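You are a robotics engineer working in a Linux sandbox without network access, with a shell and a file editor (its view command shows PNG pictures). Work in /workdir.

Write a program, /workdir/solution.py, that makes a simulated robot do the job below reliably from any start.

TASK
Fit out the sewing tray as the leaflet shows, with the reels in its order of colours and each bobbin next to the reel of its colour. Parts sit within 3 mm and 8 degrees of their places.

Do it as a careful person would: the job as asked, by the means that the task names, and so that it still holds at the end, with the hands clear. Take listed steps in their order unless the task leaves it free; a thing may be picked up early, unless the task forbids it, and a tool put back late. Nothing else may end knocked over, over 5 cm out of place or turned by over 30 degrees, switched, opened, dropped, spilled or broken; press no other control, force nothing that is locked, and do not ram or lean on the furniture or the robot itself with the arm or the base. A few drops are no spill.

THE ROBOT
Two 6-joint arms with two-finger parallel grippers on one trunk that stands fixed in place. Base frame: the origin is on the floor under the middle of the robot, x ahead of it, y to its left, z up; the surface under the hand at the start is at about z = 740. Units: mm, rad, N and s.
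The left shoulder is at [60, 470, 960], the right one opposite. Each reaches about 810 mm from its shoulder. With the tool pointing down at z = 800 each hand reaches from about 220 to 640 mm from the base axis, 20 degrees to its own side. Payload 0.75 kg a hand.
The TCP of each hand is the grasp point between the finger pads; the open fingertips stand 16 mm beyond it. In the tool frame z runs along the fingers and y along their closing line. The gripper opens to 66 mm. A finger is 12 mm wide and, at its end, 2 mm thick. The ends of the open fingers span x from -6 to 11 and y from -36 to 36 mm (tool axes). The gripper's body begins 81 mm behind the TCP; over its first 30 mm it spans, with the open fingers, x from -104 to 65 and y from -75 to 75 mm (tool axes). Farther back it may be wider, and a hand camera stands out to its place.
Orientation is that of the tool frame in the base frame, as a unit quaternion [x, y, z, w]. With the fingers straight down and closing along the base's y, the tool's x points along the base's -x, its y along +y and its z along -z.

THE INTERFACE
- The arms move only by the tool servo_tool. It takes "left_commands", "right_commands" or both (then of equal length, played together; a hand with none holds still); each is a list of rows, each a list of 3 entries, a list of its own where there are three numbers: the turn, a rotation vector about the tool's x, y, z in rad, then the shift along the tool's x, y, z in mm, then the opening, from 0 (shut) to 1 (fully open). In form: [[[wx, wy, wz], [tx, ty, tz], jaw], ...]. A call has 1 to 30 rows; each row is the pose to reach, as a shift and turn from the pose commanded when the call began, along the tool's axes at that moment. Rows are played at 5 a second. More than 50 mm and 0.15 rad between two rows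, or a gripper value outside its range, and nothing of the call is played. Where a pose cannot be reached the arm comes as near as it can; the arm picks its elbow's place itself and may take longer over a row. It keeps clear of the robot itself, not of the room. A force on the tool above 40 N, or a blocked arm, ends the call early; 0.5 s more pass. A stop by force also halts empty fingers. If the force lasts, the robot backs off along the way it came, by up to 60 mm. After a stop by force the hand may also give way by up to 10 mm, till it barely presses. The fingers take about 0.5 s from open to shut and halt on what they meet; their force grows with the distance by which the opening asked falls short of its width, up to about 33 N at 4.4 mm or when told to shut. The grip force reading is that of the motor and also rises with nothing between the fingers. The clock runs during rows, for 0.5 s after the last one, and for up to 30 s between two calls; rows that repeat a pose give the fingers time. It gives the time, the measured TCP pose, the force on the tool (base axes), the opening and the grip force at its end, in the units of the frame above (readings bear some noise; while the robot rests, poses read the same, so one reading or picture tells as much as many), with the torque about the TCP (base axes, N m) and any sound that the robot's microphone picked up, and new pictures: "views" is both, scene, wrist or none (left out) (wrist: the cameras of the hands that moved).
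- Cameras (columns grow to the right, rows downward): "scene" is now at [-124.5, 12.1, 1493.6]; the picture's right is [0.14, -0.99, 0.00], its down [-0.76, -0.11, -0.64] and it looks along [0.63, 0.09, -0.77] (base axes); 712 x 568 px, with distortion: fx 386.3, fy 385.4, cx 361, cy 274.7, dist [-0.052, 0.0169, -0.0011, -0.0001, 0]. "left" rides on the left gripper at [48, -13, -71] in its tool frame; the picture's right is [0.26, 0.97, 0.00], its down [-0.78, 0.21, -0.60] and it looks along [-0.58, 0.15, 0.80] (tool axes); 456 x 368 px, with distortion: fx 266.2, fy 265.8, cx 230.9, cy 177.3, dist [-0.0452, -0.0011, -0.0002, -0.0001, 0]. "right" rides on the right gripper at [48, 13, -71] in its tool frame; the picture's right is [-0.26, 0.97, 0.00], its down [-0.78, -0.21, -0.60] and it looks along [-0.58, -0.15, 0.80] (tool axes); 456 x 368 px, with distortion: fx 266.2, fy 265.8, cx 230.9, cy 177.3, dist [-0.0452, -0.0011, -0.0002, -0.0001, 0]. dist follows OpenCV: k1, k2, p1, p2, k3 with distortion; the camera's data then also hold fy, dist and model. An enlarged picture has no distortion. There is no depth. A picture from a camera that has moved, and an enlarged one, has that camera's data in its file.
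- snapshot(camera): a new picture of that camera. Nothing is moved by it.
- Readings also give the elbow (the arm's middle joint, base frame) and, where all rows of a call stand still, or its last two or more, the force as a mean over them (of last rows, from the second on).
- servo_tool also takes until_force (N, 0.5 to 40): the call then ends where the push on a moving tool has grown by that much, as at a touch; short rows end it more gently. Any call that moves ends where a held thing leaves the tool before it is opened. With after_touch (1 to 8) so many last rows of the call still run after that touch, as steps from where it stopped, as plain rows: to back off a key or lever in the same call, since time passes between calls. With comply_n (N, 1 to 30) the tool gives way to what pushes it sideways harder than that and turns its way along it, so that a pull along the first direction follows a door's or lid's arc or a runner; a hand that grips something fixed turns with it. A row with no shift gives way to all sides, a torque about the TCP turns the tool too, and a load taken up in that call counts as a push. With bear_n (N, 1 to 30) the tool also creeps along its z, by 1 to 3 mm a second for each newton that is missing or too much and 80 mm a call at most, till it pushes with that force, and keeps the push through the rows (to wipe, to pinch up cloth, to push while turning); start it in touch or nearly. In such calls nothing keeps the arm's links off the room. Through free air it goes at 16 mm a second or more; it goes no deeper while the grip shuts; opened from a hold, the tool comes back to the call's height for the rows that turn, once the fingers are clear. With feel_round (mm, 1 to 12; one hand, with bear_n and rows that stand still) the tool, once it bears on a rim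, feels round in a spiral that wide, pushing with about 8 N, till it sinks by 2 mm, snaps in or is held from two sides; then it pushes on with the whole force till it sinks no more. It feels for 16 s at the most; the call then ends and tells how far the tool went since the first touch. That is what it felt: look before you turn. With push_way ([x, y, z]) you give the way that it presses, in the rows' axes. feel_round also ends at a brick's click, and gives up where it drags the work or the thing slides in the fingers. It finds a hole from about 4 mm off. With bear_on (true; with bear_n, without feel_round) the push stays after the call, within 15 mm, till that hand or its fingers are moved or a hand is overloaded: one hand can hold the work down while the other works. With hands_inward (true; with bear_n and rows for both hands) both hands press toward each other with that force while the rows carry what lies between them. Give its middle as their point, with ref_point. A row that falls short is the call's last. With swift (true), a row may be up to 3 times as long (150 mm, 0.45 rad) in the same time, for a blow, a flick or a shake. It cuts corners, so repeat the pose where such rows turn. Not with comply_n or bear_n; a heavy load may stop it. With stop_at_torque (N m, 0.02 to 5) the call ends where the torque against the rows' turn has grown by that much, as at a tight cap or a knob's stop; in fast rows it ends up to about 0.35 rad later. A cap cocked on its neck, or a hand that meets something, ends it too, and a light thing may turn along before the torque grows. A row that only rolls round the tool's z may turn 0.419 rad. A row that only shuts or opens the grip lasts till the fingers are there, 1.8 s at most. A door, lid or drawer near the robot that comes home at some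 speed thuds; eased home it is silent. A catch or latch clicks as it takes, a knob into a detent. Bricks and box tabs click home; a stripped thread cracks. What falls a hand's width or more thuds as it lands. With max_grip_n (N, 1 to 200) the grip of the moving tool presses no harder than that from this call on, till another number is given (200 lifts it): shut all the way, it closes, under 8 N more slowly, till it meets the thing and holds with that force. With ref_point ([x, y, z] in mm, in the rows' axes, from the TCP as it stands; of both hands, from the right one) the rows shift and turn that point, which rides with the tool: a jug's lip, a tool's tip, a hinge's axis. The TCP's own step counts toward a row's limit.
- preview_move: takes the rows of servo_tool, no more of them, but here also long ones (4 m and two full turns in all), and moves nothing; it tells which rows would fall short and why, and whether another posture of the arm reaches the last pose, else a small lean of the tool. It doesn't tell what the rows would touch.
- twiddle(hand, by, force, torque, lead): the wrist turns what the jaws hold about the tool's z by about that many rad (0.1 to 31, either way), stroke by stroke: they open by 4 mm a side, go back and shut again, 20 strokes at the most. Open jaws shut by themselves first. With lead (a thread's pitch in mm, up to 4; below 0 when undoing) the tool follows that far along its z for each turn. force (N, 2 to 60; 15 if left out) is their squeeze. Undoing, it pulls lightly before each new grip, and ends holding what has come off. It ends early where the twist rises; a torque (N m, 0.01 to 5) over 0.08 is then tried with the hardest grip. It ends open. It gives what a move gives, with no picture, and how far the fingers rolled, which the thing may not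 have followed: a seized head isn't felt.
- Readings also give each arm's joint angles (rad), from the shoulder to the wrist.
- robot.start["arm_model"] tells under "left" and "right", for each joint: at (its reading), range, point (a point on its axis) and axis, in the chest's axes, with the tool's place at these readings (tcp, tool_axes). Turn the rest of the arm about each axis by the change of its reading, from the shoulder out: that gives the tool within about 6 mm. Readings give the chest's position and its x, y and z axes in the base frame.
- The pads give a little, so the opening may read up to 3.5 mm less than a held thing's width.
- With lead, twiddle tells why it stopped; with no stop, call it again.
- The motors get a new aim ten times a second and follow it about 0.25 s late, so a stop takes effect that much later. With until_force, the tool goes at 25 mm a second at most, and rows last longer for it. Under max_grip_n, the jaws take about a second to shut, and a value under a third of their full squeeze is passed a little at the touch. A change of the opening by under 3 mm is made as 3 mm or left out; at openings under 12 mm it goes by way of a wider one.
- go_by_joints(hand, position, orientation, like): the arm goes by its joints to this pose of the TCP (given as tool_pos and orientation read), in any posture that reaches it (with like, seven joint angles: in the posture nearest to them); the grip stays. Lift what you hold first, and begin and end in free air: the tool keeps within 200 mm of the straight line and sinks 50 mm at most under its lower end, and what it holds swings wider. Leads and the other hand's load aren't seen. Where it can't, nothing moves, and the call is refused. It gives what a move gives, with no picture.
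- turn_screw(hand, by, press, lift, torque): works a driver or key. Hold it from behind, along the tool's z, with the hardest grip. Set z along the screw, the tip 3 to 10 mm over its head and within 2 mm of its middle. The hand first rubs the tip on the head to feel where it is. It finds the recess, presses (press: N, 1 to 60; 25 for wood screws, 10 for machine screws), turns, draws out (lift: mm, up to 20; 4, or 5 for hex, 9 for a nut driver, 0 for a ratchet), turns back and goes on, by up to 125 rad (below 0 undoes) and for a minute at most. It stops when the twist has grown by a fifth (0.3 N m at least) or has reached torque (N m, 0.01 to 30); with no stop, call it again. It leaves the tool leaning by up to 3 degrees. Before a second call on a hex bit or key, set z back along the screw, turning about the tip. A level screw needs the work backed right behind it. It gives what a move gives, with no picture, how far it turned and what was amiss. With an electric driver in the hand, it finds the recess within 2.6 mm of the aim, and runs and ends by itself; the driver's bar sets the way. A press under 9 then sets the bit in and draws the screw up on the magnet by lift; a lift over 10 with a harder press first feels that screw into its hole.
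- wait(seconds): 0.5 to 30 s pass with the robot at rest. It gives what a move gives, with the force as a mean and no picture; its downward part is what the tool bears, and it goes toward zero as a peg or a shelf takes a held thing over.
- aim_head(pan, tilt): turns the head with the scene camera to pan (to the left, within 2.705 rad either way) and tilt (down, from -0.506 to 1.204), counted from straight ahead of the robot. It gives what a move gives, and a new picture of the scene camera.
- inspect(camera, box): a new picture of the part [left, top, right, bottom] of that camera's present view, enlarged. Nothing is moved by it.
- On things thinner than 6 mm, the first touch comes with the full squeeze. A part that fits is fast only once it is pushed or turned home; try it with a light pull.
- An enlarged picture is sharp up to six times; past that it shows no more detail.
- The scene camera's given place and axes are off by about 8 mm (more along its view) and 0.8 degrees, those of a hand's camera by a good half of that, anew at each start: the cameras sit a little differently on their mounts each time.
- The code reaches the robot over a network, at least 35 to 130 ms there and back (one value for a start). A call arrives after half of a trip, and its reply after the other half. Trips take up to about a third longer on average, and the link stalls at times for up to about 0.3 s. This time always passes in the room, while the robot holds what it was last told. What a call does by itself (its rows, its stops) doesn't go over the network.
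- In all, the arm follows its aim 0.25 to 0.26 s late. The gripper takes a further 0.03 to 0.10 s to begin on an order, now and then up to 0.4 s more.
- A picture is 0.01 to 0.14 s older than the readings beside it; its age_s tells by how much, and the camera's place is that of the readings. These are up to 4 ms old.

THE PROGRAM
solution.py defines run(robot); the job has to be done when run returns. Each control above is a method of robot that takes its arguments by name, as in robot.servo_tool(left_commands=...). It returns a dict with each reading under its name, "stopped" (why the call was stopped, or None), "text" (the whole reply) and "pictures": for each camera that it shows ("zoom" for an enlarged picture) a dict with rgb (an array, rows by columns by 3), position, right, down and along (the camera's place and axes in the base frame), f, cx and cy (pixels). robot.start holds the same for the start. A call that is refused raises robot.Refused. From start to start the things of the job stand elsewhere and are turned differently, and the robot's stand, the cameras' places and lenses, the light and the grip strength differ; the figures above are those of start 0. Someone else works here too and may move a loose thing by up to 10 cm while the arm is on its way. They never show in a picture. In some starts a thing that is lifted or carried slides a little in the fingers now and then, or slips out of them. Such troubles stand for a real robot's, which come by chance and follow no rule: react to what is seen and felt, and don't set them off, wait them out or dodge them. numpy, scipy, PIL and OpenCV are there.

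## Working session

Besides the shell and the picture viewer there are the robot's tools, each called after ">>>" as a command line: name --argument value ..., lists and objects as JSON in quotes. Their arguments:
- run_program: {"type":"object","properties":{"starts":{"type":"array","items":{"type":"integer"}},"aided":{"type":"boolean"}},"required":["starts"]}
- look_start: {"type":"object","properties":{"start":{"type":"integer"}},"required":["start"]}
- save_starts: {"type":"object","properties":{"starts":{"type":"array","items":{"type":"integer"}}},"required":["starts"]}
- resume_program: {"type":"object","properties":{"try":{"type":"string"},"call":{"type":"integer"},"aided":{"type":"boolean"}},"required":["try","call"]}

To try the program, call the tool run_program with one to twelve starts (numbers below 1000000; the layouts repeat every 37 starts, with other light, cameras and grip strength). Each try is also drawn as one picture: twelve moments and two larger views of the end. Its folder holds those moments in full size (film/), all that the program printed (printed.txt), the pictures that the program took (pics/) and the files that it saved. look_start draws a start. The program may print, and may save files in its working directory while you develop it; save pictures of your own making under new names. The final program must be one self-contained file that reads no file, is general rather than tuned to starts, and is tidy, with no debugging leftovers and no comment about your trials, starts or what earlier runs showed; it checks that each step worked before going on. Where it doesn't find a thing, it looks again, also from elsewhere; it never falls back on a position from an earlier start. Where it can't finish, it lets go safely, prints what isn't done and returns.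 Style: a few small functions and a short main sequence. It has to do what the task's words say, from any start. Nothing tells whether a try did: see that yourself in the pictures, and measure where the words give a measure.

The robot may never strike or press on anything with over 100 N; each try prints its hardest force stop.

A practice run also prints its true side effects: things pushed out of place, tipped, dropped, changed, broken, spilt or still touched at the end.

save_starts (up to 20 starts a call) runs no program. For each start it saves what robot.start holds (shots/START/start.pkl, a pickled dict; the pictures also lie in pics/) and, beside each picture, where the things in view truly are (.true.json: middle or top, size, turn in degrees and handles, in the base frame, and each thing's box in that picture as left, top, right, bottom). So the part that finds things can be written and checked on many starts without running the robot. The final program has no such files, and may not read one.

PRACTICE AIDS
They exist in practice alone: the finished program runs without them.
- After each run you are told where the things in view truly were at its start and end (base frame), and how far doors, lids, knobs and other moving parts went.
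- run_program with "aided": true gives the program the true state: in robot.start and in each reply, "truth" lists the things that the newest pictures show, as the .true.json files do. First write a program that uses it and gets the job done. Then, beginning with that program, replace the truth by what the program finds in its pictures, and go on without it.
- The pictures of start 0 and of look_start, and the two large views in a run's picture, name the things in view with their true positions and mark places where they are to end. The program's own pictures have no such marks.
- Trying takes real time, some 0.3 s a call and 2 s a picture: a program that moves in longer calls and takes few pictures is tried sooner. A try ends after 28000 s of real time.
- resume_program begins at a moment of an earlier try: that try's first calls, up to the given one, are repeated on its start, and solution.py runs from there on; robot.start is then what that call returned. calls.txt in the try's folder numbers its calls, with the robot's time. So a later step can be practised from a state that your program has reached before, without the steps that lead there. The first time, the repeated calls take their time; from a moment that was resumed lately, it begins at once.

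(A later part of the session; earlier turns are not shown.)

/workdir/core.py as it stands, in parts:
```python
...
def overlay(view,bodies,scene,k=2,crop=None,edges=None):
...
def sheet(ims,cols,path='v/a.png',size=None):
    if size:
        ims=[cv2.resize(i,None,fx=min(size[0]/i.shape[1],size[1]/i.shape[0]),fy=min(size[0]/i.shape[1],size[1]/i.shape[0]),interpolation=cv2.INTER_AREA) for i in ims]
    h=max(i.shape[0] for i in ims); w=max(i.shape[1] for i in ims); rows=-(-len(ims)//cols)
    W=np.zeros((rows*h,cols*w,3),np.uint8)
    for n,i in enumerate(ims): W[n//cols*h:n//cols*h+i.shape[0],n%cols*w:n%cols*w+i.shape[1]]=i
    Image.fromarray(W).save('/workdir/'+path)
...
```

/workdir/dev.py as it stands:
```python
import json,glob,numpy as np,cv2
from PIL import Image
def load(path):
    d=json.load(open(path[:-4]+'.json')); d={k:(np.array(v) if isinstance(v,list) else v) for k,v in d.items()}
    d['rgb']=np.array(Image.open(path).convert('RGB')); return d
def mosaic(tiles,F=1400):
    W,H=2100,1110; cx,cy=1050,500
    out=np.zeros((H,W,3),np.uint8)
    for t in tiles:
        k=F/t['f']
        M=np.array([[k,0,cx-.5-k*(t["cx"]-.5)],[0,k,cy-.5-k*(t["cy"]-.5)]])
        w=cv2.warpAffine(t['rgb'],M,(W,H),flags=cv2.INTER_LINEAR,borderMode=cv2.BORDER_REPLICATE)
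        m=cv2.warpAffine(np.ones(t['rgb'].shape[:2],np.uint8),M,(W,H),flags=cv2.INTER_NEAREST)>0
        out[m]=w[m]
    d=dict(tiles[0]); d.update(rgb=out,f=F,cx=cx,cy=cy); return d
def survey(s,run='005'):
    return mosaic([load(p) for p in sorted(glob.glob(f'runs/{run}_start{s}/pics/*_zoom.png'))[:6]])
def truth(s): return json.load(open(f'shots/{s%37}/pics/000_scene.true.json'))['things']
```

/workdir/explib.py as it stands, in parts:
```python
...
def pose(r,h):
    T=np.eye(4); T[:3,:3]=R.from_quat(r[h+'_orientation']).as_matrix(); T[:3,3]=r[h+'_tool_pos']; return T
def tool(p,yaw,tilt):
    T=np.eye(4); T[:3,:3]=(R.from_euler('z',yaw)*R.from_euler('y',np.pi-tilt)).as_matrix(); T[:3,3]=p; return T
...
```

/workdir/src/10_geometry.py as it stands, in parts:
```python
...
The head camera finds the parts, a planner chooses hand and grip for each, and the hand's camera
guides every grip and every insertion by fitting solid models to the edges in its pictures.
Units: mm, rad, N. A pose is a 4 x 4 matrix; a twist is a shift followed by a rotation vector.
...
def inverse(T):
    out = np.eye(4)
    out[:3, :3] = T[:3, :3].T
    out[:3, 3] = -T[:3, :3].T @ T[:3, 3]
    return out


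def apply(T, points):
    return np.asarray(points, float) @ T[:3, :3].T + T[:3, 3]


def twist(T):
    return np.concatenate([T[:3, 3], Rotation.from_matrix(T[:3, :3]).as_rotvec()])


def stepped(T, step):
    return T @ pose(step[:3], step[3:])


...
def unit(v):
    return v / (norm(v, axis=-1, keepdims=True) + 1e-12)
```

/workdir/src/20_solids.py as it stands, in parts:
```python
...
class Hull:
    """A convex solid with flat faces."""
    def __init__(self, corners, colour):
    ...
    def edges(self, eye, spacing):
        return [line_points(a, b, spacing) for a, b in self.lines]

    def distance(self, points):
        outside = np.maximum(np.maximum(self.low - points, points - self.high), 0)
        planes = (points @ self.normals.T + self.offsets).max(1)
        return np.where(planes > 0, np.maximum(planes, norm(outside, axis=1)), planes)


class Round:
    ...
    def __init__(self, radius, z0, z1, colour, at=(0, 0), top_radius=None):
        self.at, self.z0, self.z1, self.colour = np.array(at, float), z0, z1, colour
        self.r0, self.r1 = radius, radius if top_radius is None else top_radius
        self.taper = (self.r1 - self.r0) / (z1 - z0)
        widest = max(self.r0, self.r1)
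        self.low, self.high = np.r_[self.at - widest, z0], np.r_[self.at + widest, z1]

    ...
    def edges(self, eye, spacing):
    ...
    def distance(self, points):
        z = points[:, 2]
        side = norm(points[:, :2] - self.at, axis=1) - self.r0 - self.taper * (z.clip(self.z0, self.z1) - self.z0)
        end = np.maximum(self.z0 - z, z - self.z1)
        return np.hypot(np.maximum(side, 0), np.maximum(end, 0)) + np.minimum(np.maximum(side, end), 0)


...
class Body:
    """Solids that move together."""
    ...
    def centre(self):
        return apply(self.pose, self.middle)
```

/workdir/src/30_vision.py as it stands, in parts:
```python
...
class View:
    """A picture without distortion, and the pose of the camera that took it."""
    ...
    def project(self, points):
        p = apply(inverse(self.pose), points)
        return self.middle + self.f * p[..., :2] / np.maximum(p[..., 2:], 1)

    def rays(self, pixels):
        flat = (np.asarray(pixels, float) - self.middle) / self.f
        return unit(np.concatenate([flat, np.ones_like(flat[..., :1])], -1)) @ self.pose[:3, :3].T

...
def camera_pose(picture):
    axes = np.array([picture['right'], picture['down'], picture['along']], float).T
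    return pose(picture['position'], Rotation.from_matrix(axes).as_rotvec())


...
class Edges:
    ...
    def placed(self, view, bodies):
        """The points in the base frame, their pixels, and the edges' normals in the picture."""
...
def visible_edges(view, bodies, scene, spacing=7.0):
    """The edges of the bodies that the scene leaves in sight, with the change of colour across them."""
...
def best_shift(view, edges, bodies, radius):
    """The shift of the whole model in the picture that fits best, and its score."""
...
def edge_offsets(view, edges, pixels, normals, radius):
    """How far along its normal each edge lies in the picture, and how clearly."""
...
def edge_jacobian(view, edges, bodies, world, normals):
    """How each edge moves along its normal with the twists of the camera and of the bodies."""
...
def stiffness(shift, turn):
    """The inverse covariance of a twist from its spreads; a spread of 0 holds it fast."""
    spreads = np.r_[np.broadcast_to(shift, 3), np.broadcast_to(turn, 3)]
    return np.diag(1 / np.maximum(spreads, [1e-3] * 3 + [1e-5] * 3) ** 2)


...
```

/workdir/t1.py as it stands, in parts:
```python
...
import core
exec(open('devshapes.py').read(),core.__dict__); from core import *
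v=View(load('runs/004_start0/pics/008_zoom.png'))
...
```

>>> run_program --starts '[0]'

```text
start 0: the program ran to its end; ended at 153 s after 130 calls; force stops 0; side effects: none; picture: runs/007_start0/film.png
truly, at the start (base frame, mm): sewing tray middle [480.0, 100.0, 761.0], turned -91.0 degrees; long divider middle [364.0, 67.0, 757.0], turned -84.0 degrees; short divider middle [284.0, 59.0, 757.0], turned -84.0 degrees; short divider middle [324.0, 63.0, 757.0], turned -84.0 degrees; bobbin rail middle [346.0, 525.0, 761.0], turned -167.0 degrees; cotton reel middle [410.0, 390.0, 761.0], turned 17.0 degrees; wound bobbin middle [308.0, 262.0, 746.0], turned 93.0 degrees; cotton reel middle [620.0, 275.0, 761.0], turned -129.0 degrees; wound bobbin middle [587.0, 490.0, 746.0], turned -151.0 degrees; cotton reel middle [538.0, 439.0, 761.0], turned 149.0 degrees; wound bobbin middle [555.0, 307.0, 746.0], turned -76.0 degrees; cotton reel middle [616.0, 222.0, 761.0], turned -99.0 degrees; wound bobbin middle [376.0, 294.0, 746.0], turned 25.0 degrees; cotton reel middle [520.0, 359.0, 761.0], turned 148.0 degrees; wound bobbin middle [269.0, 333.0, 746.0], turned 115.0 degrees; pincushion middle [300.0, -249.0, 765.0], turned 45.0 degrees
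truly, at the end (base frame, mm): sewing tray middle [480.0, 100.0, 761.0], turned -91.0 degrees; long divider middle [364.0, 67.0, 757.0], turned -84.0 degrees; short divider middle [284.0, 59.0, 757.0], turned -84.0 degrees; short divider middle [324.0, 63.0, 757.0], turned -84.0 degrees; bobbin rail middle [346.0, 525.0, 761.0], turned -167.0 degrees; cotton reel middle [410.0, 390.0, 761.0], turned 17.0 degrees; wound bobbin middle [308.0, 262.0, 746.0], turned 93.0 degrees; cotton reel middle [620.0, 275.0, 761.0], turned -129.0 degrees; wound bobbin middle [587.0, 490.0, 746.0], turned -151.0 degrees; cotton reel middle [538.0, 439.0, 761.0], turned 149.0 degrees; wound bobbin middle [555.0, 307.0, 746.0], turned -76.0 degrees; cotton reel middle [616.0, 222.0, 761.0], turned -99.0 degrees; wound bobbin middle [376.0, 294.0, 746.0], turned 25.0 degrees; cotton reel middle [520.0, 359.0, 761.0], turned 148.0 degrees; wound bobbin middle [269.0, 333.0, 746.0], turned 115.0 degrees; pincushion middle [300.0, -249.0, 765.0], turned 45.0 degrees
ribbon [ 726.05871027 -142.71566548  762.        ]
block [ 429.86993434 -189.511904    760.        ]
case [ 515.15110548 -112.27589525  768.        ]
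thimble [ 391.64105374 -124.78922711  750.        ]
```

```bash
cd /workdir; python3 - <<'EOF'
from core import *
L=pickle.load(open('runs/007_start0/log.pkl','rb'))
ims=[]
for i,e in enumerate(L):
    z=e['r']['pictures'].get('zoom')
    if z is not None and e['tag'] in('reel','bobbin','rail','block','case','thimble','tin','cushion') and z['rgb'].shape[1]<500:
        im=z['rgb'].copy(); cv2.putText(im,f"{i}",(5,25),0,0.8,(255,0,0),2); ims.append(im)
sheet([i for k,i in enumerate(ims) if k%4 in(0,2)],4,size=(380,310))
EOF
```

```text
(no output)
```

View /workdir/v/a.png

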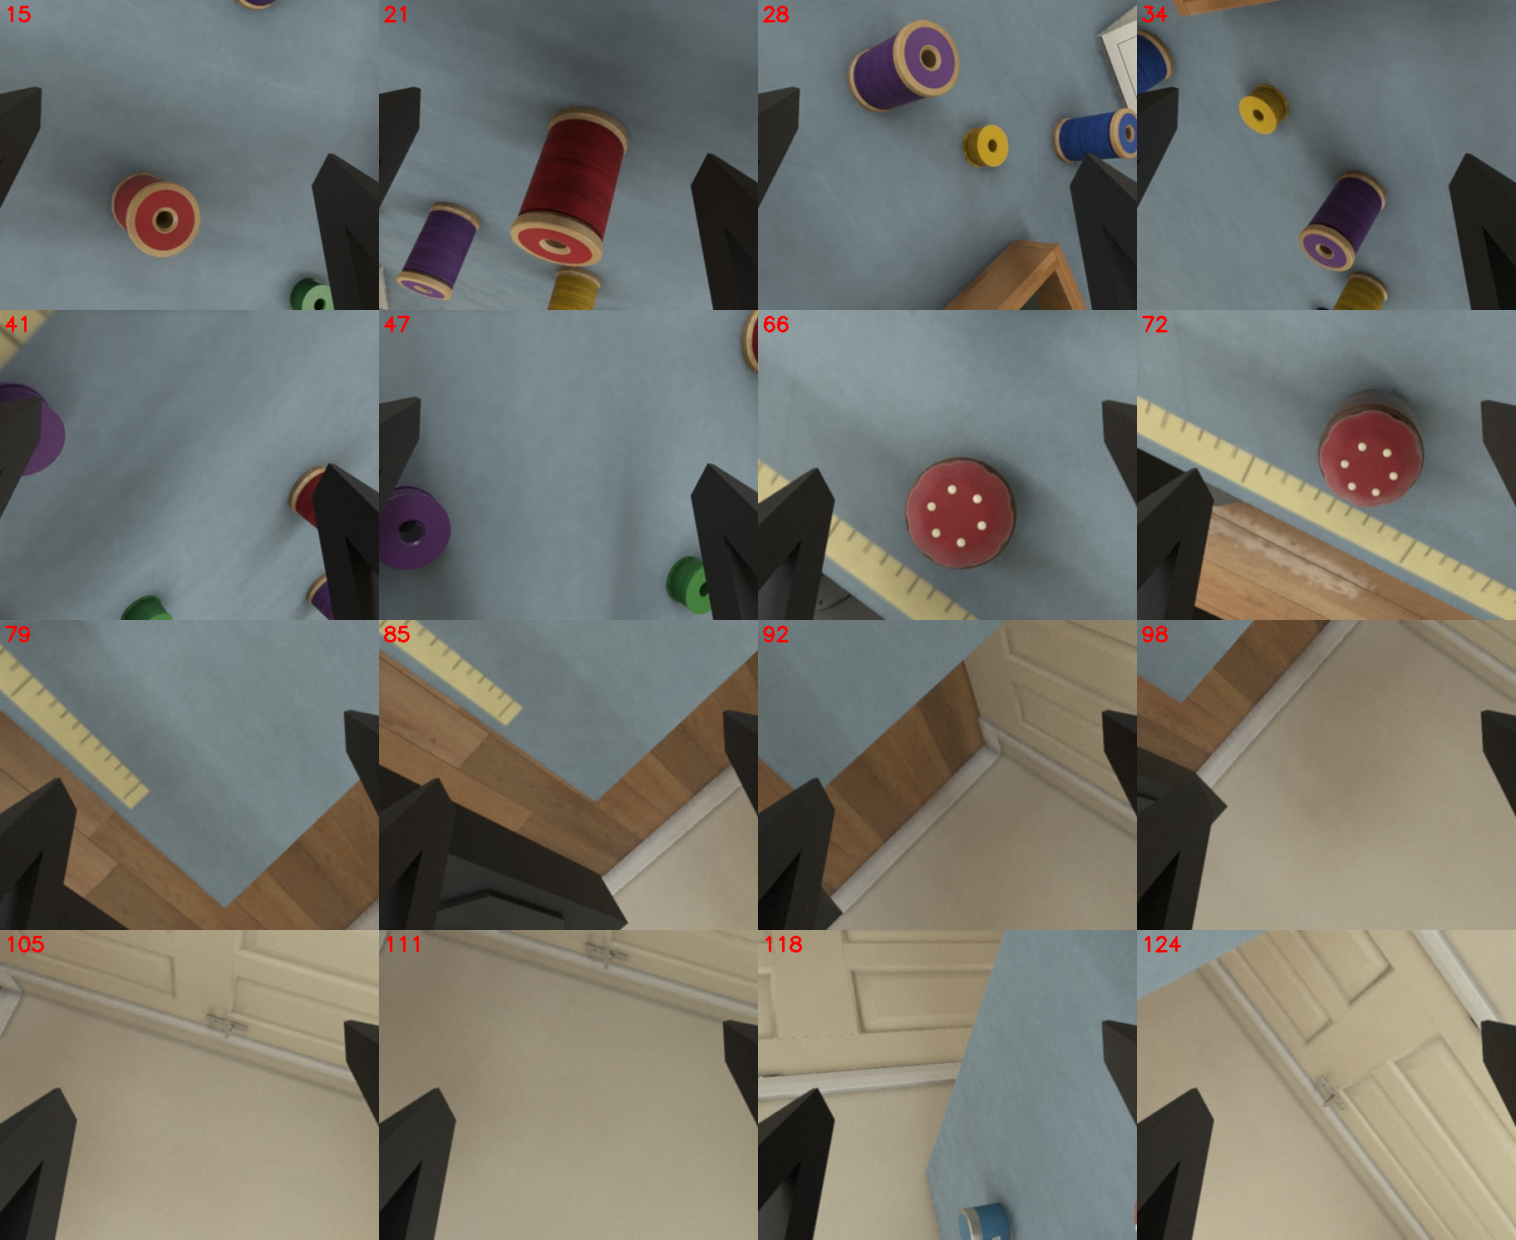

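```bash
cd /workdir; python3 - <<'EOF'
from core import *
import explib as X
L=pickle.load(open('runs/007_start0/log.pkl','rb'))
for i in list(range(12,29))+list(range(63,73)):
    e=L[i]
    if 'zoom' in e['r']['pictures']: continue
    r=e['r'];h=e['h'];T=X.pose(r,h)
    print(i,e['tag'],T[:3,3]-e['cmd'][:3,3],twist(inverse(e['cmd'])@T)[3:],r[h+'_joint angles'],r['stopped'] or '',[l for l in r['text'].split('\n') if ':' not in l or 'short' in l or 'reach' in l][:2])
print(L[17]['r']['text'][:300]); print(L[20]['r']['text'][:400])
EOF
```

```text
12  [-4.8  1.1  1.5] [0. 0. 0.] [0.202, 0.084, 0.0, 2.021, 0.0, 1.038, 0.202]  []
13  [ -3.1   0.6 -10.3] [-0.01  0.02  0.  ] [0.202, 0.073, 0.0, 1.965, 0.0, 1.127, 0.202]  []
14 reel [ 4.31 -1.2   6.86] [-0.    0.01 -0.  ] [0.159, 0.066, 0.0, 2.473, 1.758, 0.04, 1.527]  []
16  [  3.71  -1.1  -23.54] [-0.    0.01 -0.01] [0.161, 0.066, 0.0, 2.475, 1.749, 0.038, 1.536]  ["left hand out of reach, approached as far as the arm can: row 1 (row 1: the arm can't take that pose from this posture; short by 28.0 mm and 0.0 rad)"]
17 reel [-16.84   3.55   9.84] [-0.07  0.35 -0.  ] [0.161, 0.066, 0.0, 2.475, 1.749, 0.038, 1.534]  ["left hand out of reach, approached as far as the arm can: row 1 (row 1: the arm can't take that pose from this posture; short by 12.0 mm and 0.105 rad)"]
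19  [-17.94   3.75 -21.16] [-0.07  0.35 -0.  ] [0.161, 0.066, 0.0, 2.477, 1.723, 0.038, 1.56]  ["left hand out of reach, approached as far as the arm can: row 1 (row 1: the arm can't take that pose from this posture; short by 28.0 mm and 0.0 rad)"]
20 reel [  0.86  -0.36 -35.5 ] [ 0.11 -0.34 -0.02] [0.339, 0.197, 0.0, 2.534, 1.087, -0.087, -0.677]  []
22  [-12.94   2.74 -45.8 ] [ 0.09 -0.33  0.  ] [0.351, 0.087, 0.0, 2.566, 2.175, -0.106, -1.784]  []
23 reel [-36.13 -32.   -20.2 ] [-0.35 -0.29 -1.1 ] [0.258, 0.101, 0.0, 2.543, 2.768, -0.079, -3.023]  ['left hand out of reach, approached as far as the arm can: row 5 (row 5: joint 6 at its end (1 is at the shoulder); short by 4.0 mm and 0.07 rad)']
25  [-38.    5.  -19.8] [-0.13 -0.37 -1.11] [0.489, -0.093, 0.0, 2.506, 2.126, -0.492, -0.853]  []
26  [-48.4   6.  -21.1] [-0.13 -0.37 -1.11] [0.51, -0.213, 0.0, 2.505, 2.285, -0.576, -1.012]  []
27 bobbin [77.69 21.45 25.46] [ 0.44  0.53 -0.97] [0.66, 0.36, 0.0, 2.243, 1.461, -0.749, 3.019]  []
63  [-4.2 -0.9  2.5] [-0.01  0.    0.  ] [0.525, 0.049, 0.0, 2.063, 0.016, 1.026, 0.517]  []
64  [-3.5 -0.5 -9.5] [-0.    0.02 -0.  ] [0.525, 0.037, 0.0, 2.011, 0.016, 1.117, 0.517]  []
65 cushion [2.44 3.21 6.25] [0.   0.03 0.  ] [0.724, -0.075, 0.0, 2.574, 0.878, 0.026, 2.059]  []
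67  [-3.06 -1.39 -5.95] [ 0.01 -0.01  0.01] [0.73, -0.157, 0.0, 2.553, 0.103, 0.157, 2.845]  []
68 cushion [-1.9   0.21  3.82] [0.01 0.01 0.  ] [0.733, 0.084, 0.0, 2.251, 0.024, 0.543, 2.92]  []
70  [-4.5  -1.89 -8.28] [ 0.02 -0.02 -0.  ] [0.733, 0.044, 0.0, 2.218, 0.024, 0.648, 2.92]  []
71 cushion [52.27 50.36 37.02] [ 0.19  0.07 -2.9 ] [0.731, 0.04, 0.0, 2.218, 0.019, 0.651, 3.054]  ['right hand out of reach, approached as far as the arm can: row 2 (row 2: joint 6 at its end (1 is at the shoulder); short by 4.0 mm and 0.14 rad)']
clock: 21.6
left_tool_pos: [416.8, 404.8, 844.1]
left_orientation: [0.954, -0.014, 0.293, 0.062]
left_wrist_force: [-0.2, 0.7, -0.1]
left_ft_torque: [-0.08, -0.01, -0.02]
left_width: 66.0
left_finger_force: 0.0
left_joint angles: [0.161, 0.066, 0.0, 2.475, 1.749, 0.038, 1.534]
left_elbow: [138.1, 45
clock: 28.3
left_tool_pos: [370.3, 377.1, 788.0]
left_orientation: [-0.043, 0.973, -0.047, 0.222]
left_wrist_force: [0.5, 0.9, 0.3]
left_mean force: [0.69, 0.95, 0.37]
left_ft_torque: [-0.09, 0.09, -0.08]
left_width: 66.0
left_finger_force: 0.1
left_joint angles: [0.339, 0.197, 0.0, 2.534, 1.087, -0.087, -0.677]
left_elbow: [169.9, 430.9, 1243.2]
right_tool_pos: [297.8, -560.1, 1045.9]
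right_orien
```

```bash
cd /workdir
cat > src/40_kinematics.py <<'EOF'
# ---------------------------------------------------------------- kinematics

SIDE = dict(left=1, right=-1)
UPPER_ARM, FOREARM, WRIST = np.array([60.0, 300.0]), 300.0, 199.8
JOINT_LOW = np.array([-2.0, -1.2, 0.36, -1.9, 0.25, -2.97])
JOINT_HIGH = np.array([2.0, 1.5, 2.9, 1.9, 2.1, 2.97])


def shoulder(side):
    return np.array([60.0, 470.0 * SIDE[side], 960.0])


def joint_frames(side, q):
    """The frame after each of the six joints, then the tool's. Both arms count their joints like the right one."""
    offsets = [shoulder(side), (0, 0, 0), (UPPER_ARM[0], 0, UPPER_ARM[1]), (0, 0, FOREARM), (0, 0, 0), (0, 0, 0)]
    frames = [np.eye(4)]
    for offset, axis, angle in zip(offsets, (2, 1, 1, 2, 1, 2), q):
        frames.append(frames[-1] @ pose(offset, np.eye(3)[axis] * angle))
    return frames[1:] + [frames[-1] @ pose((0, 0, WRIST))]


def forward(side, q):
    return joint_frames(side, q)[-1]


def jacobian(side, q):
    """The tool's twist, in its own frame, for a turn of each joint."""
    *frames, tool = joint_frames(side, q)
    axes = np.array([frame[:3, axis] for frame, axis in zip(frames, (2, 1, 1, 2, 1, 2))])
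    shifts = np.cross(axes, tool[:3, 3] - np.array([frame[:3, 3] for frame in frames]))
    return np.r_[(shifts @ tool[:3, :3]).T, (axes @ tool[:3, :3]).T]


def joints_for(side, tool):
    """Joint angles for one or many tool poses, elbow up; nan where out of reach."""
    x, y, z = np.moveaxis(tool[..., :3, 3] - WRIST * tool[..., :3, 2] - shoulder(side), -1, 0)
    out, upper = np.hypot(x, y), norm(UPPER_ARM)
    with np.errstate(invalid='ignore'):
        bend = np.arccos((out ** 2 + z ** 2 - upper ** 2 - FOREARM ** 2) / (2 * upper * FOREARM))
    lean = np.arctan2(out, z) - np.arctan2(FOREARM * np.sin(bend), upper + FOREARM * np.cos(bend))
    waist, kink = np.arctan2(y, x), np.arctan2(*UPPER_ARM)
    c, s, cp, sp = np.cos(waist), np.sin(waist), np.cos(lean + bend), np.sin(lean + bend)
    forearm = np.stack([c * cp, s * cp, -sp, -s, c, 0 * c, c * sp, s * sp, cp], -1).reshape(np.shape(c) + (3, 3))
    w = forearm @ tool[..., :3, :3]
    return np.stack([waist, lean - kink, bend + kink, np.arctan2(w[..., 1, 2], w[..., 0, 2]),
                     np.arccos(w[..., 2, 2].clip(-1, 1)), np.arctan2(w[..., 2, 1], -w[..., 2, 0])], -1)


def joint_room(q):
    """How far the joints stay from their limits; below 0 for a posture that cannot be taken."""
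    return np.nan_to_num(np.minimum(q - JOINT_LOW, JOINT_HIGH - q).min(-1), nan=-1)


def read_pose(reply, side):
    return pose(reply[side + '_tool_pos'], Rotation.from_quat(reply[side + '_orientation']).as_rotvec())


def read_joints(reply, side):
    return np.delete(reply[side + '_joint angles'], 2) * np.where([1, 0, 0, 1, 0, 1], -SIDE[side], 1)


EOF
cat > t2.py <<'EOF'
from core import *
L=pickle.load(open('runs/006_start0/log.pkl','rb'))
print(L[0]['r'].keys())
E=[]
for i,e in enumerate(L):
    if e['tag'] in('z2','grip'): continue
    r=e['r'];h=e['h'];T=read_pose(r,h);q=read_joints(r,h)
    E.append(twist(inverse(forward(h,q))@T)*[1,1,1,1e3,1e3,1e3])
    qc=joints_for(h,e['cmd']); qr=joints_for(h,T)
    if 5<i<31 or i>77 or i<3: print(i,e['tag'],'dcmd',((qc-pc)*1e3).round().astype(int) if i else '','err',((qr-qc)*1e3).round(1))
    pc=qc
print(np.mean(E,0),np.std(E,0))
print(pickle.load(open('shots/5/start.pkl','rb'))['arm_model']['right']['range'])
for s in range(4):
    d=pickle.load(open(f'shots/{s}/start.pkl','rb'))
    for h in SIDE:
        m=d['arm_model'][h]; p=np.array(m['point']); print(norm(p[3]-p[1]).round(1),norm(p[5]-p[3]).round(1),norm(np.array(m['tcp'])-p[5]).round(1),p[1],end=' | ')
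    print()
EOF
python3 t2.py
```

```text
dict_keys(['stopped', 'text', 'clock', 'left_tool_pos', 'left_orientation', 'left_wrist_force', 'left_mean force', 'left_ft_torque', 'left_width', 'left_finger_force', 'left_joint angles', 'left_elbow', 'right_tool_pos', 'right_orientation', 'right_wrist_force', 'right_mean force', 'right_ft_torque', 'right_width', 'right_finger_force', 'right_joint angles', 'right_elbow', "right joints allow a turn about the tool's z of", 'chest position', 'chest axes', 'head pan, tilt', 'pictures'])
0  dcmd  err [-19.3  -5.6  22.   20.8  -3.8 -22.4]
1 cal dcmd [-250  787 -477    0 -610  359] err [ 2.  -6.2  9.4  7.5  4.2 -7.6]
2 cal dcmd [   0   85   75    0 -160    0] err [ 1.2 -7.  -3.6  6.6  2.4 -7.6]
6 step0 dcmd [ 2  4 -6 -1  3  2] err [-0.2 -4.1  3.1  5.6  1.1 -4.6]
7 step0 dcmd [ 2  4 -6 -1  3  2] err [ 0.9 -6.   9.   4.3 -1.1 -2.7]
8 step0 dcmd [ 2  4 -6 -1  3  2] err [-0.2 -8.1 10.3  5.6 -2.  -4.5]
9 step0 dcmd [ 2  4 -7 -1  3  2] err [-0.8 -6.2  7.3  5.8 -1.  -5.3]
10 step0 dcmd [ 2  4 -7 -1  3  2] err [-1.4 -6.1  7.8  6.1 -1.6 -6. ]
11 step0 dcmd [ 2  4 -7 -1  3  2] err [-1.8 -5.1  7.6  6.2 -2.4 -6.4]
12 step0 dcmd [-2 -4  7  1 -3 -2] err [-0.  -1.   0.3  5.5  0.8 -4.2]
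13 step0 dcmd [-2 -4  7  1 -3 -2] err [ 1.6  2.7 -5.6  4.8  3.  -2.1]
14 step0 dcmd [-2 -4  7  1 -3 -2] err [ 2.1  6.2 -7.2  5.8  5.8 -2.9]
15 step0 dcmd [-2 -4  6  1 -3 -2] err [ 1.7  9.7 -7.6  2.4  4.  -1.2]
16 step0 dcmd [-2 -4  6  1 -3 -2] err [ 1.6 13.7 -6.3  2.6  4.8 -1.4]
17 step0 dcmd [-2 -4  6  1 -3 -2] err [ 1.6 17.4 -7.2  3.7  6.8 -2.7]
18 step0 dcmd [-2 -4  6  1 -3 -2] err [ 3.6 20.9 -9.6  1.1  9.5  0.8]
19 step0 dcmd [-2 -4  6  1 -3 -2] err [  3.7  23.4 -11.    0.2  10.3   1.5]
20 step0 dcmd [-2 -4  6  1 -3 -2] err [  3.2  26.6 -12.6   2.2  11.1  -0.3]
21 step0 dcmd [-2 -4  6  1 -3 -2] err [  3.2  28.9 -10.4   1.2   8.5   0.3]
22 step0 dcmd [-2 -4  6  1 -3 -2] err [ 4.2 29.7 -4.4  1.9  6.4  0.2]
23 step0 dcmd [-2 -4  6  1 -3 -2] err [ 2.7 30.8 -8.8  5.5 10.2 -5.4]
24 step0 dcmd [ 2  4 -6 -1  3  2] err [ 1.5 25.7 -0.4  3.9  4.5 -3.7]
25 step0 dcmd [ 2  4 -6 -1  3  2] err [-0.4 22.5  3.7  4.7  3.6 -6.1]
26 step0 dcmd [ 2  4 -6 -1  3  2] err [-1.9 17.9  9.6  6.1  0.2 -7.9]
27 step0 dcmd [ 2  4 -6 -1  3  2] err [-0.7 13.5  9.8  4.3  0.1 -3.6]
28 step0 dcmd [ 2  4 -6 -1  3  2] err [-1.8 10.7  9.7  6.6 -0.9 -6.1]
29 step0 dcmd [ 2  4 -6 -1  3  2] err [-2.6  6.9  4.8  7.   1.2 -8.5]
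30 step1 dcmd [ 3 -2  4 -1 -2  3] err [-2.9  9.3 -1.8  7.2  5.5 -8.9]
78 cal dcmd [ -59   28 -121    0  393    0] err [ 3.4 -2.   0.3  4.1  3.  -0.3]
79 cal dcmd [ -76  109 -196    0   87 -800] err [ 2.3 -1.7  1.7  9.   2.7  3. ]
80 cal dcmd [ 127 -149  303    0 -154 1600] err [ -1.5  32.6 -10.5   7.3   5.5  -7.7]
81 cal dcmd [ -81   62  -55    0 -506 -800] err [ 2.5 -6.4  9.   7.4  6.8 -5.6]
82 cal dcmd [ -43  187 -381    0   94    0] err [  1.6   5.9 -10.8   7.6  13.1  -2.8]
83 cal dcmd [ -86 -324  396    0  329    0] err [  2.3  37.7 -15.3   9.8   4.1  -5.8]
84 cal dcmd [ 162  252 -451    0  399 1500] err [-1.9  0.5 -3.9  5.3  5.5 -1. ]
86 cal dcmd [  0   0   0   0   0 780] err [-1.8  2.2 -6.4 10.1  8.2 -2.3]
87 cal dcmd [  0   0   0   0   0 670] err [ -1.5   5.5 -10.5   8.3  11.1  -9.1]
88 cal dcmd [   0 -330  695    0 -964    0] err [ -2.1  31.2 -10.9  17.4  10.5 -10.1]
90 cal dcmd [ 109   62   56    0 -118    0] err [ -0.7  -6.8 -11.4   9.5  15.3  -7.3]
92 cal dcmd [-104  107 -192    0   84    0] err [  0.6  -9.2   9.7  13.3   4.2 -12.8]
94 cal dcmd [  38 -233  407    0 -174    0] err [ -4.   23.4  -8.1  23.   12.4 -23.1]
96 cal dcmd [-136  146 -250    0  105    0] err [ 2.9 -9.7  5.6 11.3  6.5 -5.4]
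98 cal dcmd [ -82  271 -497    0  226    0] err [ 4.5 -6.6  7.8 11.1  3.7 -3.6]
100 cal dcmd [ 79 -26  50   0 -23   0] err [-0.3 17.9 -6.2  8.4  8.6 -3.8]
102 cal dcmd [  97 -148  175    0  274    0] err [ 0.3 30.9 -5.3  7.  -3.3 -1. ]
105 jaw dcmd [0 0 0 0 0 0] err [ 1.6 29.9 -5.   1.7  4.9  4.9]
106 jaw dcmd [0 0 0 0 0 0] err [ 1.7 29.1 -5.   1.6  5.7  5.1]
107 jaw dcmd [0 0 0 0 0 0] err [ 2.1 28.1 -4.7  1.5  6.4  5.5]
[ 0.14 -0.06 -0.43  0.33 -0.86 -0.66] [0.35 0.39 0.35 0.9  1.27 1.3 ]
[[-3.05433, 3.05433], [-1.81514, 1.22173], [0.0, 0.0], [0.03491, 3.10669], [-3.05433, 3.05433], [-1.8326, 2.19911], [-3.05433, 3.05433]]
305.8 300.0 199.8 [ 60. 470.   0.] | 305.9 299.9 199.7 [  60. -470.    0.] | 
305.8 300.0 199.7 [ 60. 470.   0.] | 305.9 300.0 199.7 [  60. -470.    0.] | 
305.8 300.0 199.7 [ 60. 470.   0.] | 305.8 300.0 199.7 [  60. -470.    0.] | 
305.9 300.0 199.8 [ 60. 470.   0.] | 305.9 299.9 199.7 [  60. -470.    0.] | 
```

```bash
cd /workdir
sed -i 's/JOINT_HIGH = np.array(\[2.0, 1.5,/JOINT_HIGH = np.array([2.0, 1.17,/' src/40_kinematics.py
python3 - <<'EOF'
from core import *
L=pickle.load(open('runs/006_start0/log.pkl','rb'))
ims=[]
for i in (102,105):
    v=View(L[i]['r']['pictures']['left'])
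    im=cv2.resize((255*(v.rgb.clip(0,255)/110).clip(0,1)**0.8).astype(np.uint8),None,fx=2,fy=2,interpolation=cv2.INTER_CUBIC)[200:]
    for x in range(0,456,50): cv2.line(im,(2*x,0),(2*x,8),(255,0,0)); cv2.putText(im,str(x),(2*x,22),0,.4,(255,0,0))
    for y in range(100,368,50): cv2.line(im,(0,2*y-200),(8,2*y-200),(255,0,0)); cv2.putText(im,str(y),(10,2*y-196),0,.4,(255,0,0))
    ims.append(im)
sheet(ims,2)
EOF
```

```text
(no output)
```

View /workdir/v/a.png

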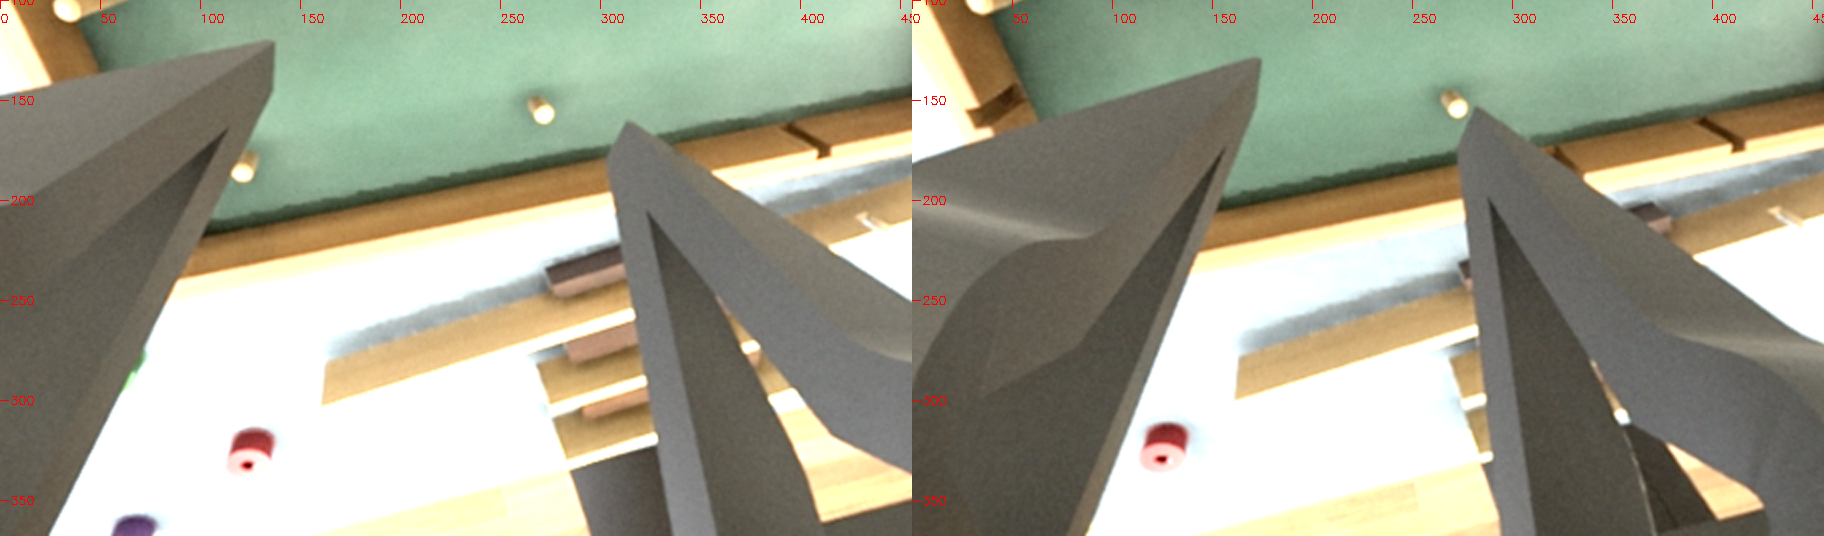

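```bash
cd /workdir; cat > shapefit.py <<'EOF'
from core import *
import core
exec(open('devshapes.py').read(),core.__dict__); from core import *
def embed(solids,points):
    """each point -> (solid index, function of solid)"""
    d=np.abs([s.distance(points) for s in solids]); return d.argmin(0)
def moved(s,s2,p):
    if isinstance(s,Round):
        u=(p[:,2]-s.z0)/(s.z1-s.z0); o=unit(p[:,:2]-s.at)
        return np.c_[s2.at+o*(s2.r0+u*(s2.r1-s2.r0))[:,None],s2.z0+u*(s2.z1-s2.z0)]
    out=p.copy(); best=np.full(len(p),1e9)
    for a,b in s.lines:
        i,j=[norm(s.corners-c,axis=1).argmin() for c in (a,b)]
        t=((p-a)@(b-a)/((b-a)@(b-a))).clip(0,1); d=norm(a+t[:,None]*(b-a)-p,axis=1); k=d<best; best[k]=d[k]
        out[k]=s2.corners[i]+t[k,None]*(s2.corners[j]-s2.corners[i])
    return out
def owner_solid(body,eye,pts,view):
    step=7.0*max(norm(body.centre()-eye),60)/view.f; le=apply(inverse(body.pose),eye); D={}
    for k,s in enumerate(body.solids):
        for p,t in s.edges(le,step):
            for x in p: D[tuple(x.round(6))]=k
    return np.array([D[tuple(x.round(6))] for x in pts],int)
def shapefit(make,p,free,items,radii=(6,4,3,2.5,2,2),sig=2.0):
    """items: dicts view, body, others, prior, mean, arg"""
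    p=dict(p); p0=dict(p)
    for radius in radii:
        H=np.eye(len(free))/sig**2; g=-H@np.array([p[k]-p0[k] for k in free]); sup=[]; cache={}
        for it in items:
            v,b=it['view'],it['body']; a=it.get('arg',())
            if a not in cache: cache[a]=(make(p,*a),[make({**p,k:p[k]+0.05},*a) for k in free])
            s0,sk=cache[a]; b.__init__(b.name,s0,b.pose); scene=[b]+it.get('others',[])
            r=fit(v,[b],scene,[it['prior'],FAST],(radius,),means=[it['mean'],b.pose.copy()]); sup.append(r.support[0])
            e=visible_edges(v,[b],scene)
            if len(e.owner)<5: continue
            w,px,n=e.placed(v,[b]); off,cl=edge_offsets(v,e,px,n,radius)
            W=e.weight*cl/(1+(off/(0.4*radius))**2)**2/0.5
            Jc=edge_jacobian(v,e,[b],w,n)[:,:6]; o=owner_solid(b,v.pose[:3,3],e.points,v)
            Js=np.zeros((len(w),len(free)))
            for j,ss in enumerate(sk):
                q=e.points.copy()
                for k in np.unique(o): q[o==k]=moved(s0[k],ss[k],e.points[o==k])
                Js[:,j]=((v.project(apply(b.pose,q))-px)*n).sum(1)/0.05
            A=Jc.T*W@Jc+it['prior']; B=Jc.T*W@Js; gc=Jc.T*W@off-it['prior']@twist(inverse(it['mean'])@v.pose)
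            H+=Js.T*W@Js-B.T@np.linalg.solve(A,B); g+=Js.T*W@off-B.T@np.linalg.solve(A,gc)
        d=np.linalg.solve(H,g)
        for k,x in zip(free,d): p[k]+=float(x)
    print('support',np.round(np.percentile(sup,[0,25,50,100]),2),' '.join(f'{k}={p[k]:.2f}({s:.2f})' for k,s in zip(free,np.sqrt(np.diag(np.linalg.inv(H))))))
    return p
def mount(side):
    s=SIDE[side]; along=unit(np.array([-48,13*s,71.])); right=unit(np.array([13*s,48,0.]))
    return pose((48,-13*s,-71),Rotation.from_matrix(np.c_[right,np.cross(along,right),along]).as_rotvec())
EOF
cat >> devshapes.py <<'EOF'
def fingers(p,w):
    out=[]
    for k in(-1,1):
        c=[(x,k*(w/2+y),p['zt']) for x in(p['xa'],p['xb']) for y in(0,p['t0'])]
        c+=[(x,k*(w/2+y),-30) for x in(p['xA'],p['xB']) for y in(0,p['T'])]
        out.append(Hull(c,'finger'))
    return out
EOF
cat > t3.py <<'EOF'
from shapefit import *
L=pickle.load(open('runs/006_start0/log.pkl','rb'))
r=L[102]['r']; v=View(r['pictures']['left']); print(twist(inverse(mount('left'))@inverse(read_pose(r,'left'))@v.pose))
v.pose=mount('left')
def onplane(px,y):
    d=v.rays(np.array(px,float)); e=v.pose[:3,3]; return e+d*(y-e[1])/d[1]
for px in [(314,161),(304,179),(305,200),(337,367),(324,205),(430,270),(415,317),(455,279),(358,367)]: print(px,onplane(px,33))
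for px in [(137,121),(137,144),(25,367),(0,208),(114,163)]: print(px,onplane(px,-33))
EOF
python3 t3.py
```

```text
[ 0.2  -0.74  0.34 -0.03 -0.    0.  ]
(314, 161) [ 3.64 33.   18.11]
(304, 179) [-5.62 33.   18.48]
(305, 200) [-9.55 33.    9.56]
(337, 367) [-19.65  33.   -43.7 ]
(324, 205) [-1.01 33.   -2.88]
(430, 270) [ 17.23  33.   -41.02]
(415, 317) [  9.07  33.   -45.49]
(455, 279) [ 20.01  33.   -44.68]
(358, 367) [-11.68  33.   -46.42]
(137, 121) [  6.92 -33.     9.43]
(137, 144) [ -2.96 -33.    11.74]
(25, 367) [-11.77 -33.   -52.48]
(0, 208) [ 21.57 -33.   -48.23]
(114, 163) [  3.71 -33.   -11.05]
```

```bash
cd /workdir; cat >> shapefit.py <<'EOF'
_M={}
def mount(side):
    if side not in _M:
        ds=[pickle.load(open(f'/workdir/shots/{s}/start.pkl','rb')) for s in range(12)]
        Ms=[inverse(read_pose(d,side))@camera_pose(d['pictures'][side]) for d in ds]
        _M[side]=stepped(Ms[0],np.mean([twist(inverse(Ms[0])@m) for m in Ms],0))
    return _M[side].copy()
def shift_translate(v,s,depth):
    v.pose=stepped(v.pose,np.r_[-s*depth/v.f,0,0,0,0])
EOF
cat > t3.py <<'EOF'
from shapefit import *
print(mount('left'),mount('right'))
p=dict(zt=16,xa=-4.5,xb=4.5,t0=1.5,xA=-17,xB=15,T=14)
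items=[]
for s in range(0,37):
    d=pickle.load(open(f'shots/{s}/start.pkl','rb'))
    for h in SIDE:
        T=read_pose(d,h); v=View(d['pictures'][h],T@mount(h)); b=Body('f',fingers(p,66),T)
        v.gain=np.ones(3)*np.median(v.rgb)/100
        m=v.pose.copy(); e=visible_edges(v,[b],[b]); sh,sc=best_shift(v,e,[b],28); shift_translate(v,sh,85)
        it=dict(view=v,body=b,prior=stiffness(3,0.006),mean=m,arg=(66,),s=s,h=h)
        fit(v,[b],[b],[it['prior'],FAST],(12,8),means=[m,T]); items.append(it)
p=shapefit(fingers,p,['zt','xa','xb','t0','xA','xB','T'],items,sig=4)
for h in SIDE:
    E=np.array([twist(inverse(it['mean'])@it['view'].pose)*[1,1,1,57,57,57] for it in items if it['h']==h]); print(h,E.mean(0),E.std(0))
sheet([overlay(it['view'],[it['body']],[it['body']],2)[160:] for it in items[2:6]],2,size=(800,600))
EOF
time python3 t3.py
```

```text
[[  0.26  -0.78  -0.58  47.93]
 [  0.97   0.21   0.15 -12.75]
 [ -0.    -0.6    0.8  -70.44]
 [  0.     0.     0.     1.  ]] [[ -0.26  -0.78  -0.58  48.19]
 [  0.97  -0.21  -0.15  12.76]
 [  0.    -0.6    0.8  -70.54]
 [  0.     0.     0.     1.  ]]
support [0.02 0.04 0.06 0.44] zt=16.37(0.09) xa=3.59(0.36) xb=15.45(0.37) t0=0.24(0.56) xA=-3.31(0.36) xB=27.08(0.35) T=14.09(0.10)
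left [-0.44  0.74  0.12  0.   -0.01 -0.02] [2.62 2.28 1.84 0.05 0.06 0.04]
right [ 0.85  0.81 -0.24  0.    0.02  0.02] [2.48 2.21 2.06 0.04 0.05 0.06]
real	0m13.779s
user	0m12.583s
sys	0m1.717s
```

View /workdir/v/a.png

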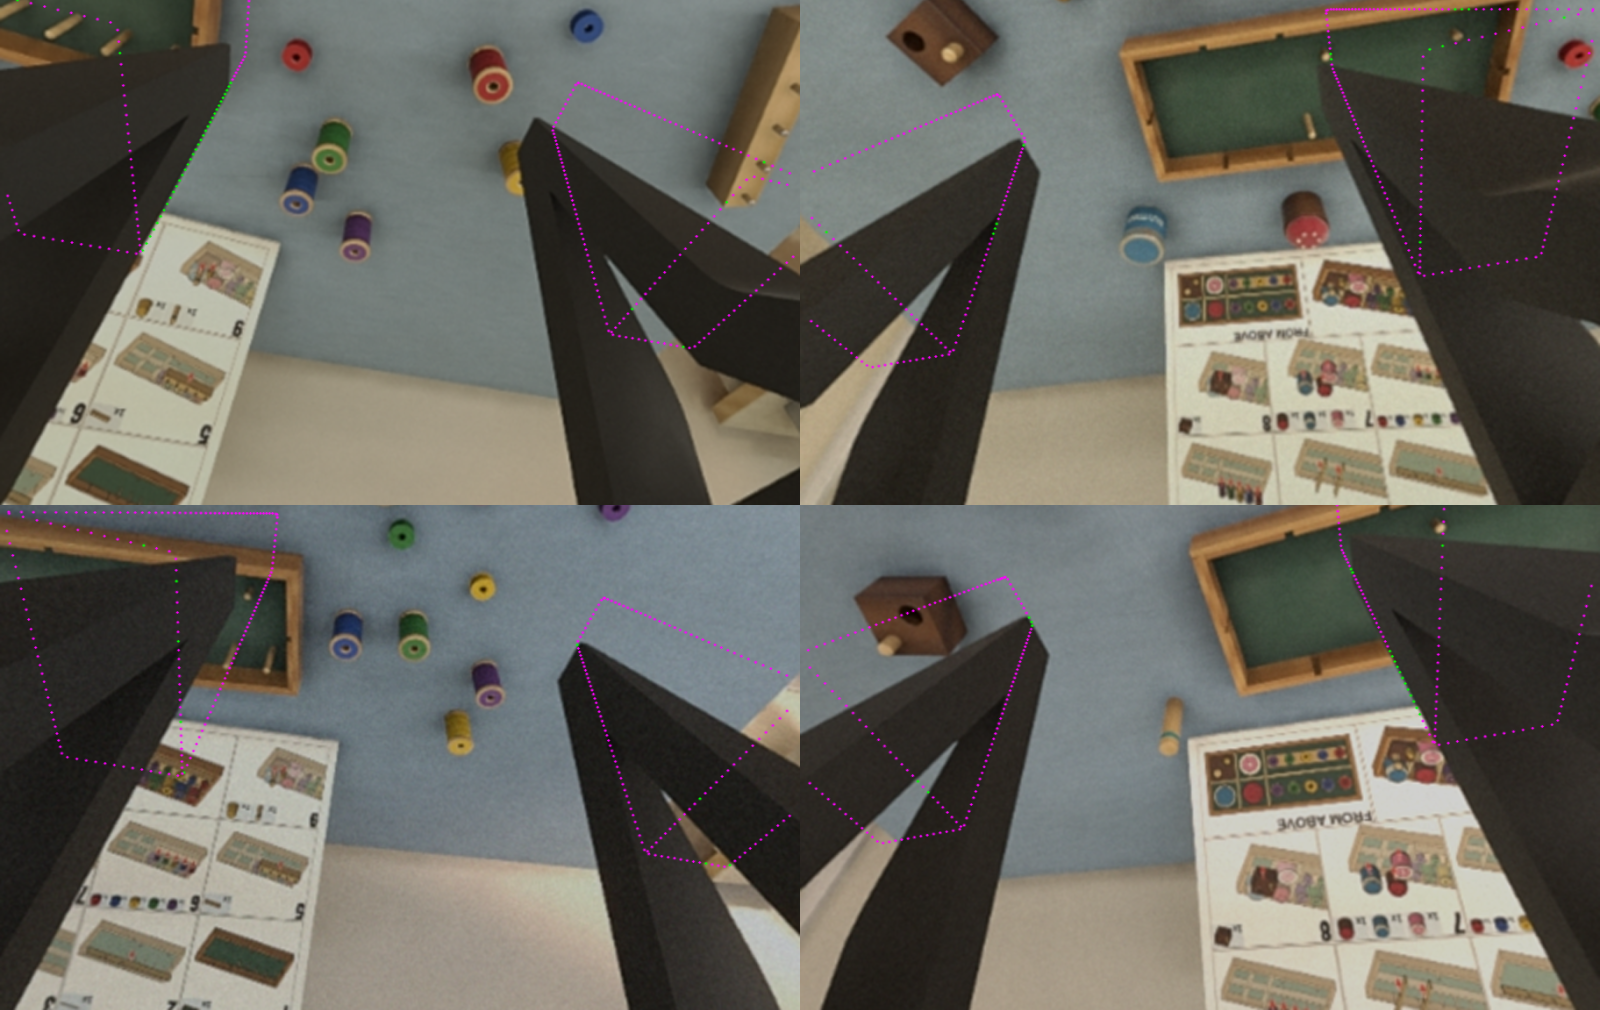

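```bash
cd /workdir; cat > t3.py <<'EOF'
from shapefit import *
p=dict(zt=16,xa=-4.5,xb=4.5,t0=1.5,xA=-17,xB=15,T=14)
ims=[]
for s in range(1,3):
    d=pickle.load(open(f'shots/{s}/start.pkl','rb'))
    for h in ['left']:
        T=read_pose(d,h); v=View(d['pictures'][h],T@mount(h)); b=Body('f',fingers(p,66),T)
        v.gain=np.ones(3)*np.median(v.rgb)/100
        ims.append(overlay(v,[b],[b],2)[160:])
        m=v.pose.copy(); e=visible_edges(v,[b],[b]); sh,sc=best_shift(v,e,[b],28); shift_translate(v,sh,85)
        r=fit(v,[b],[b],[stiffness(3,0.006),FAST],(12,8),means=[m,T]); print(sh,sc,r.support,twist(inverse(m)@v.pose))
        ims.append(overlay(v,[b],[b],2)[160:])
sheet(ims,2,size=(600,400))
EOF
python3 t3.py
```

```text
[-12.  -8.] 0.29821809654904213 [0.33] [ 3.79  4.09 -1.64  0.    0.   -0.  ]
[12.  0.] 0.23182840453884945 [0.23] [-4.66 -0.64 -0.02  0.   -0.    0.  ]
```

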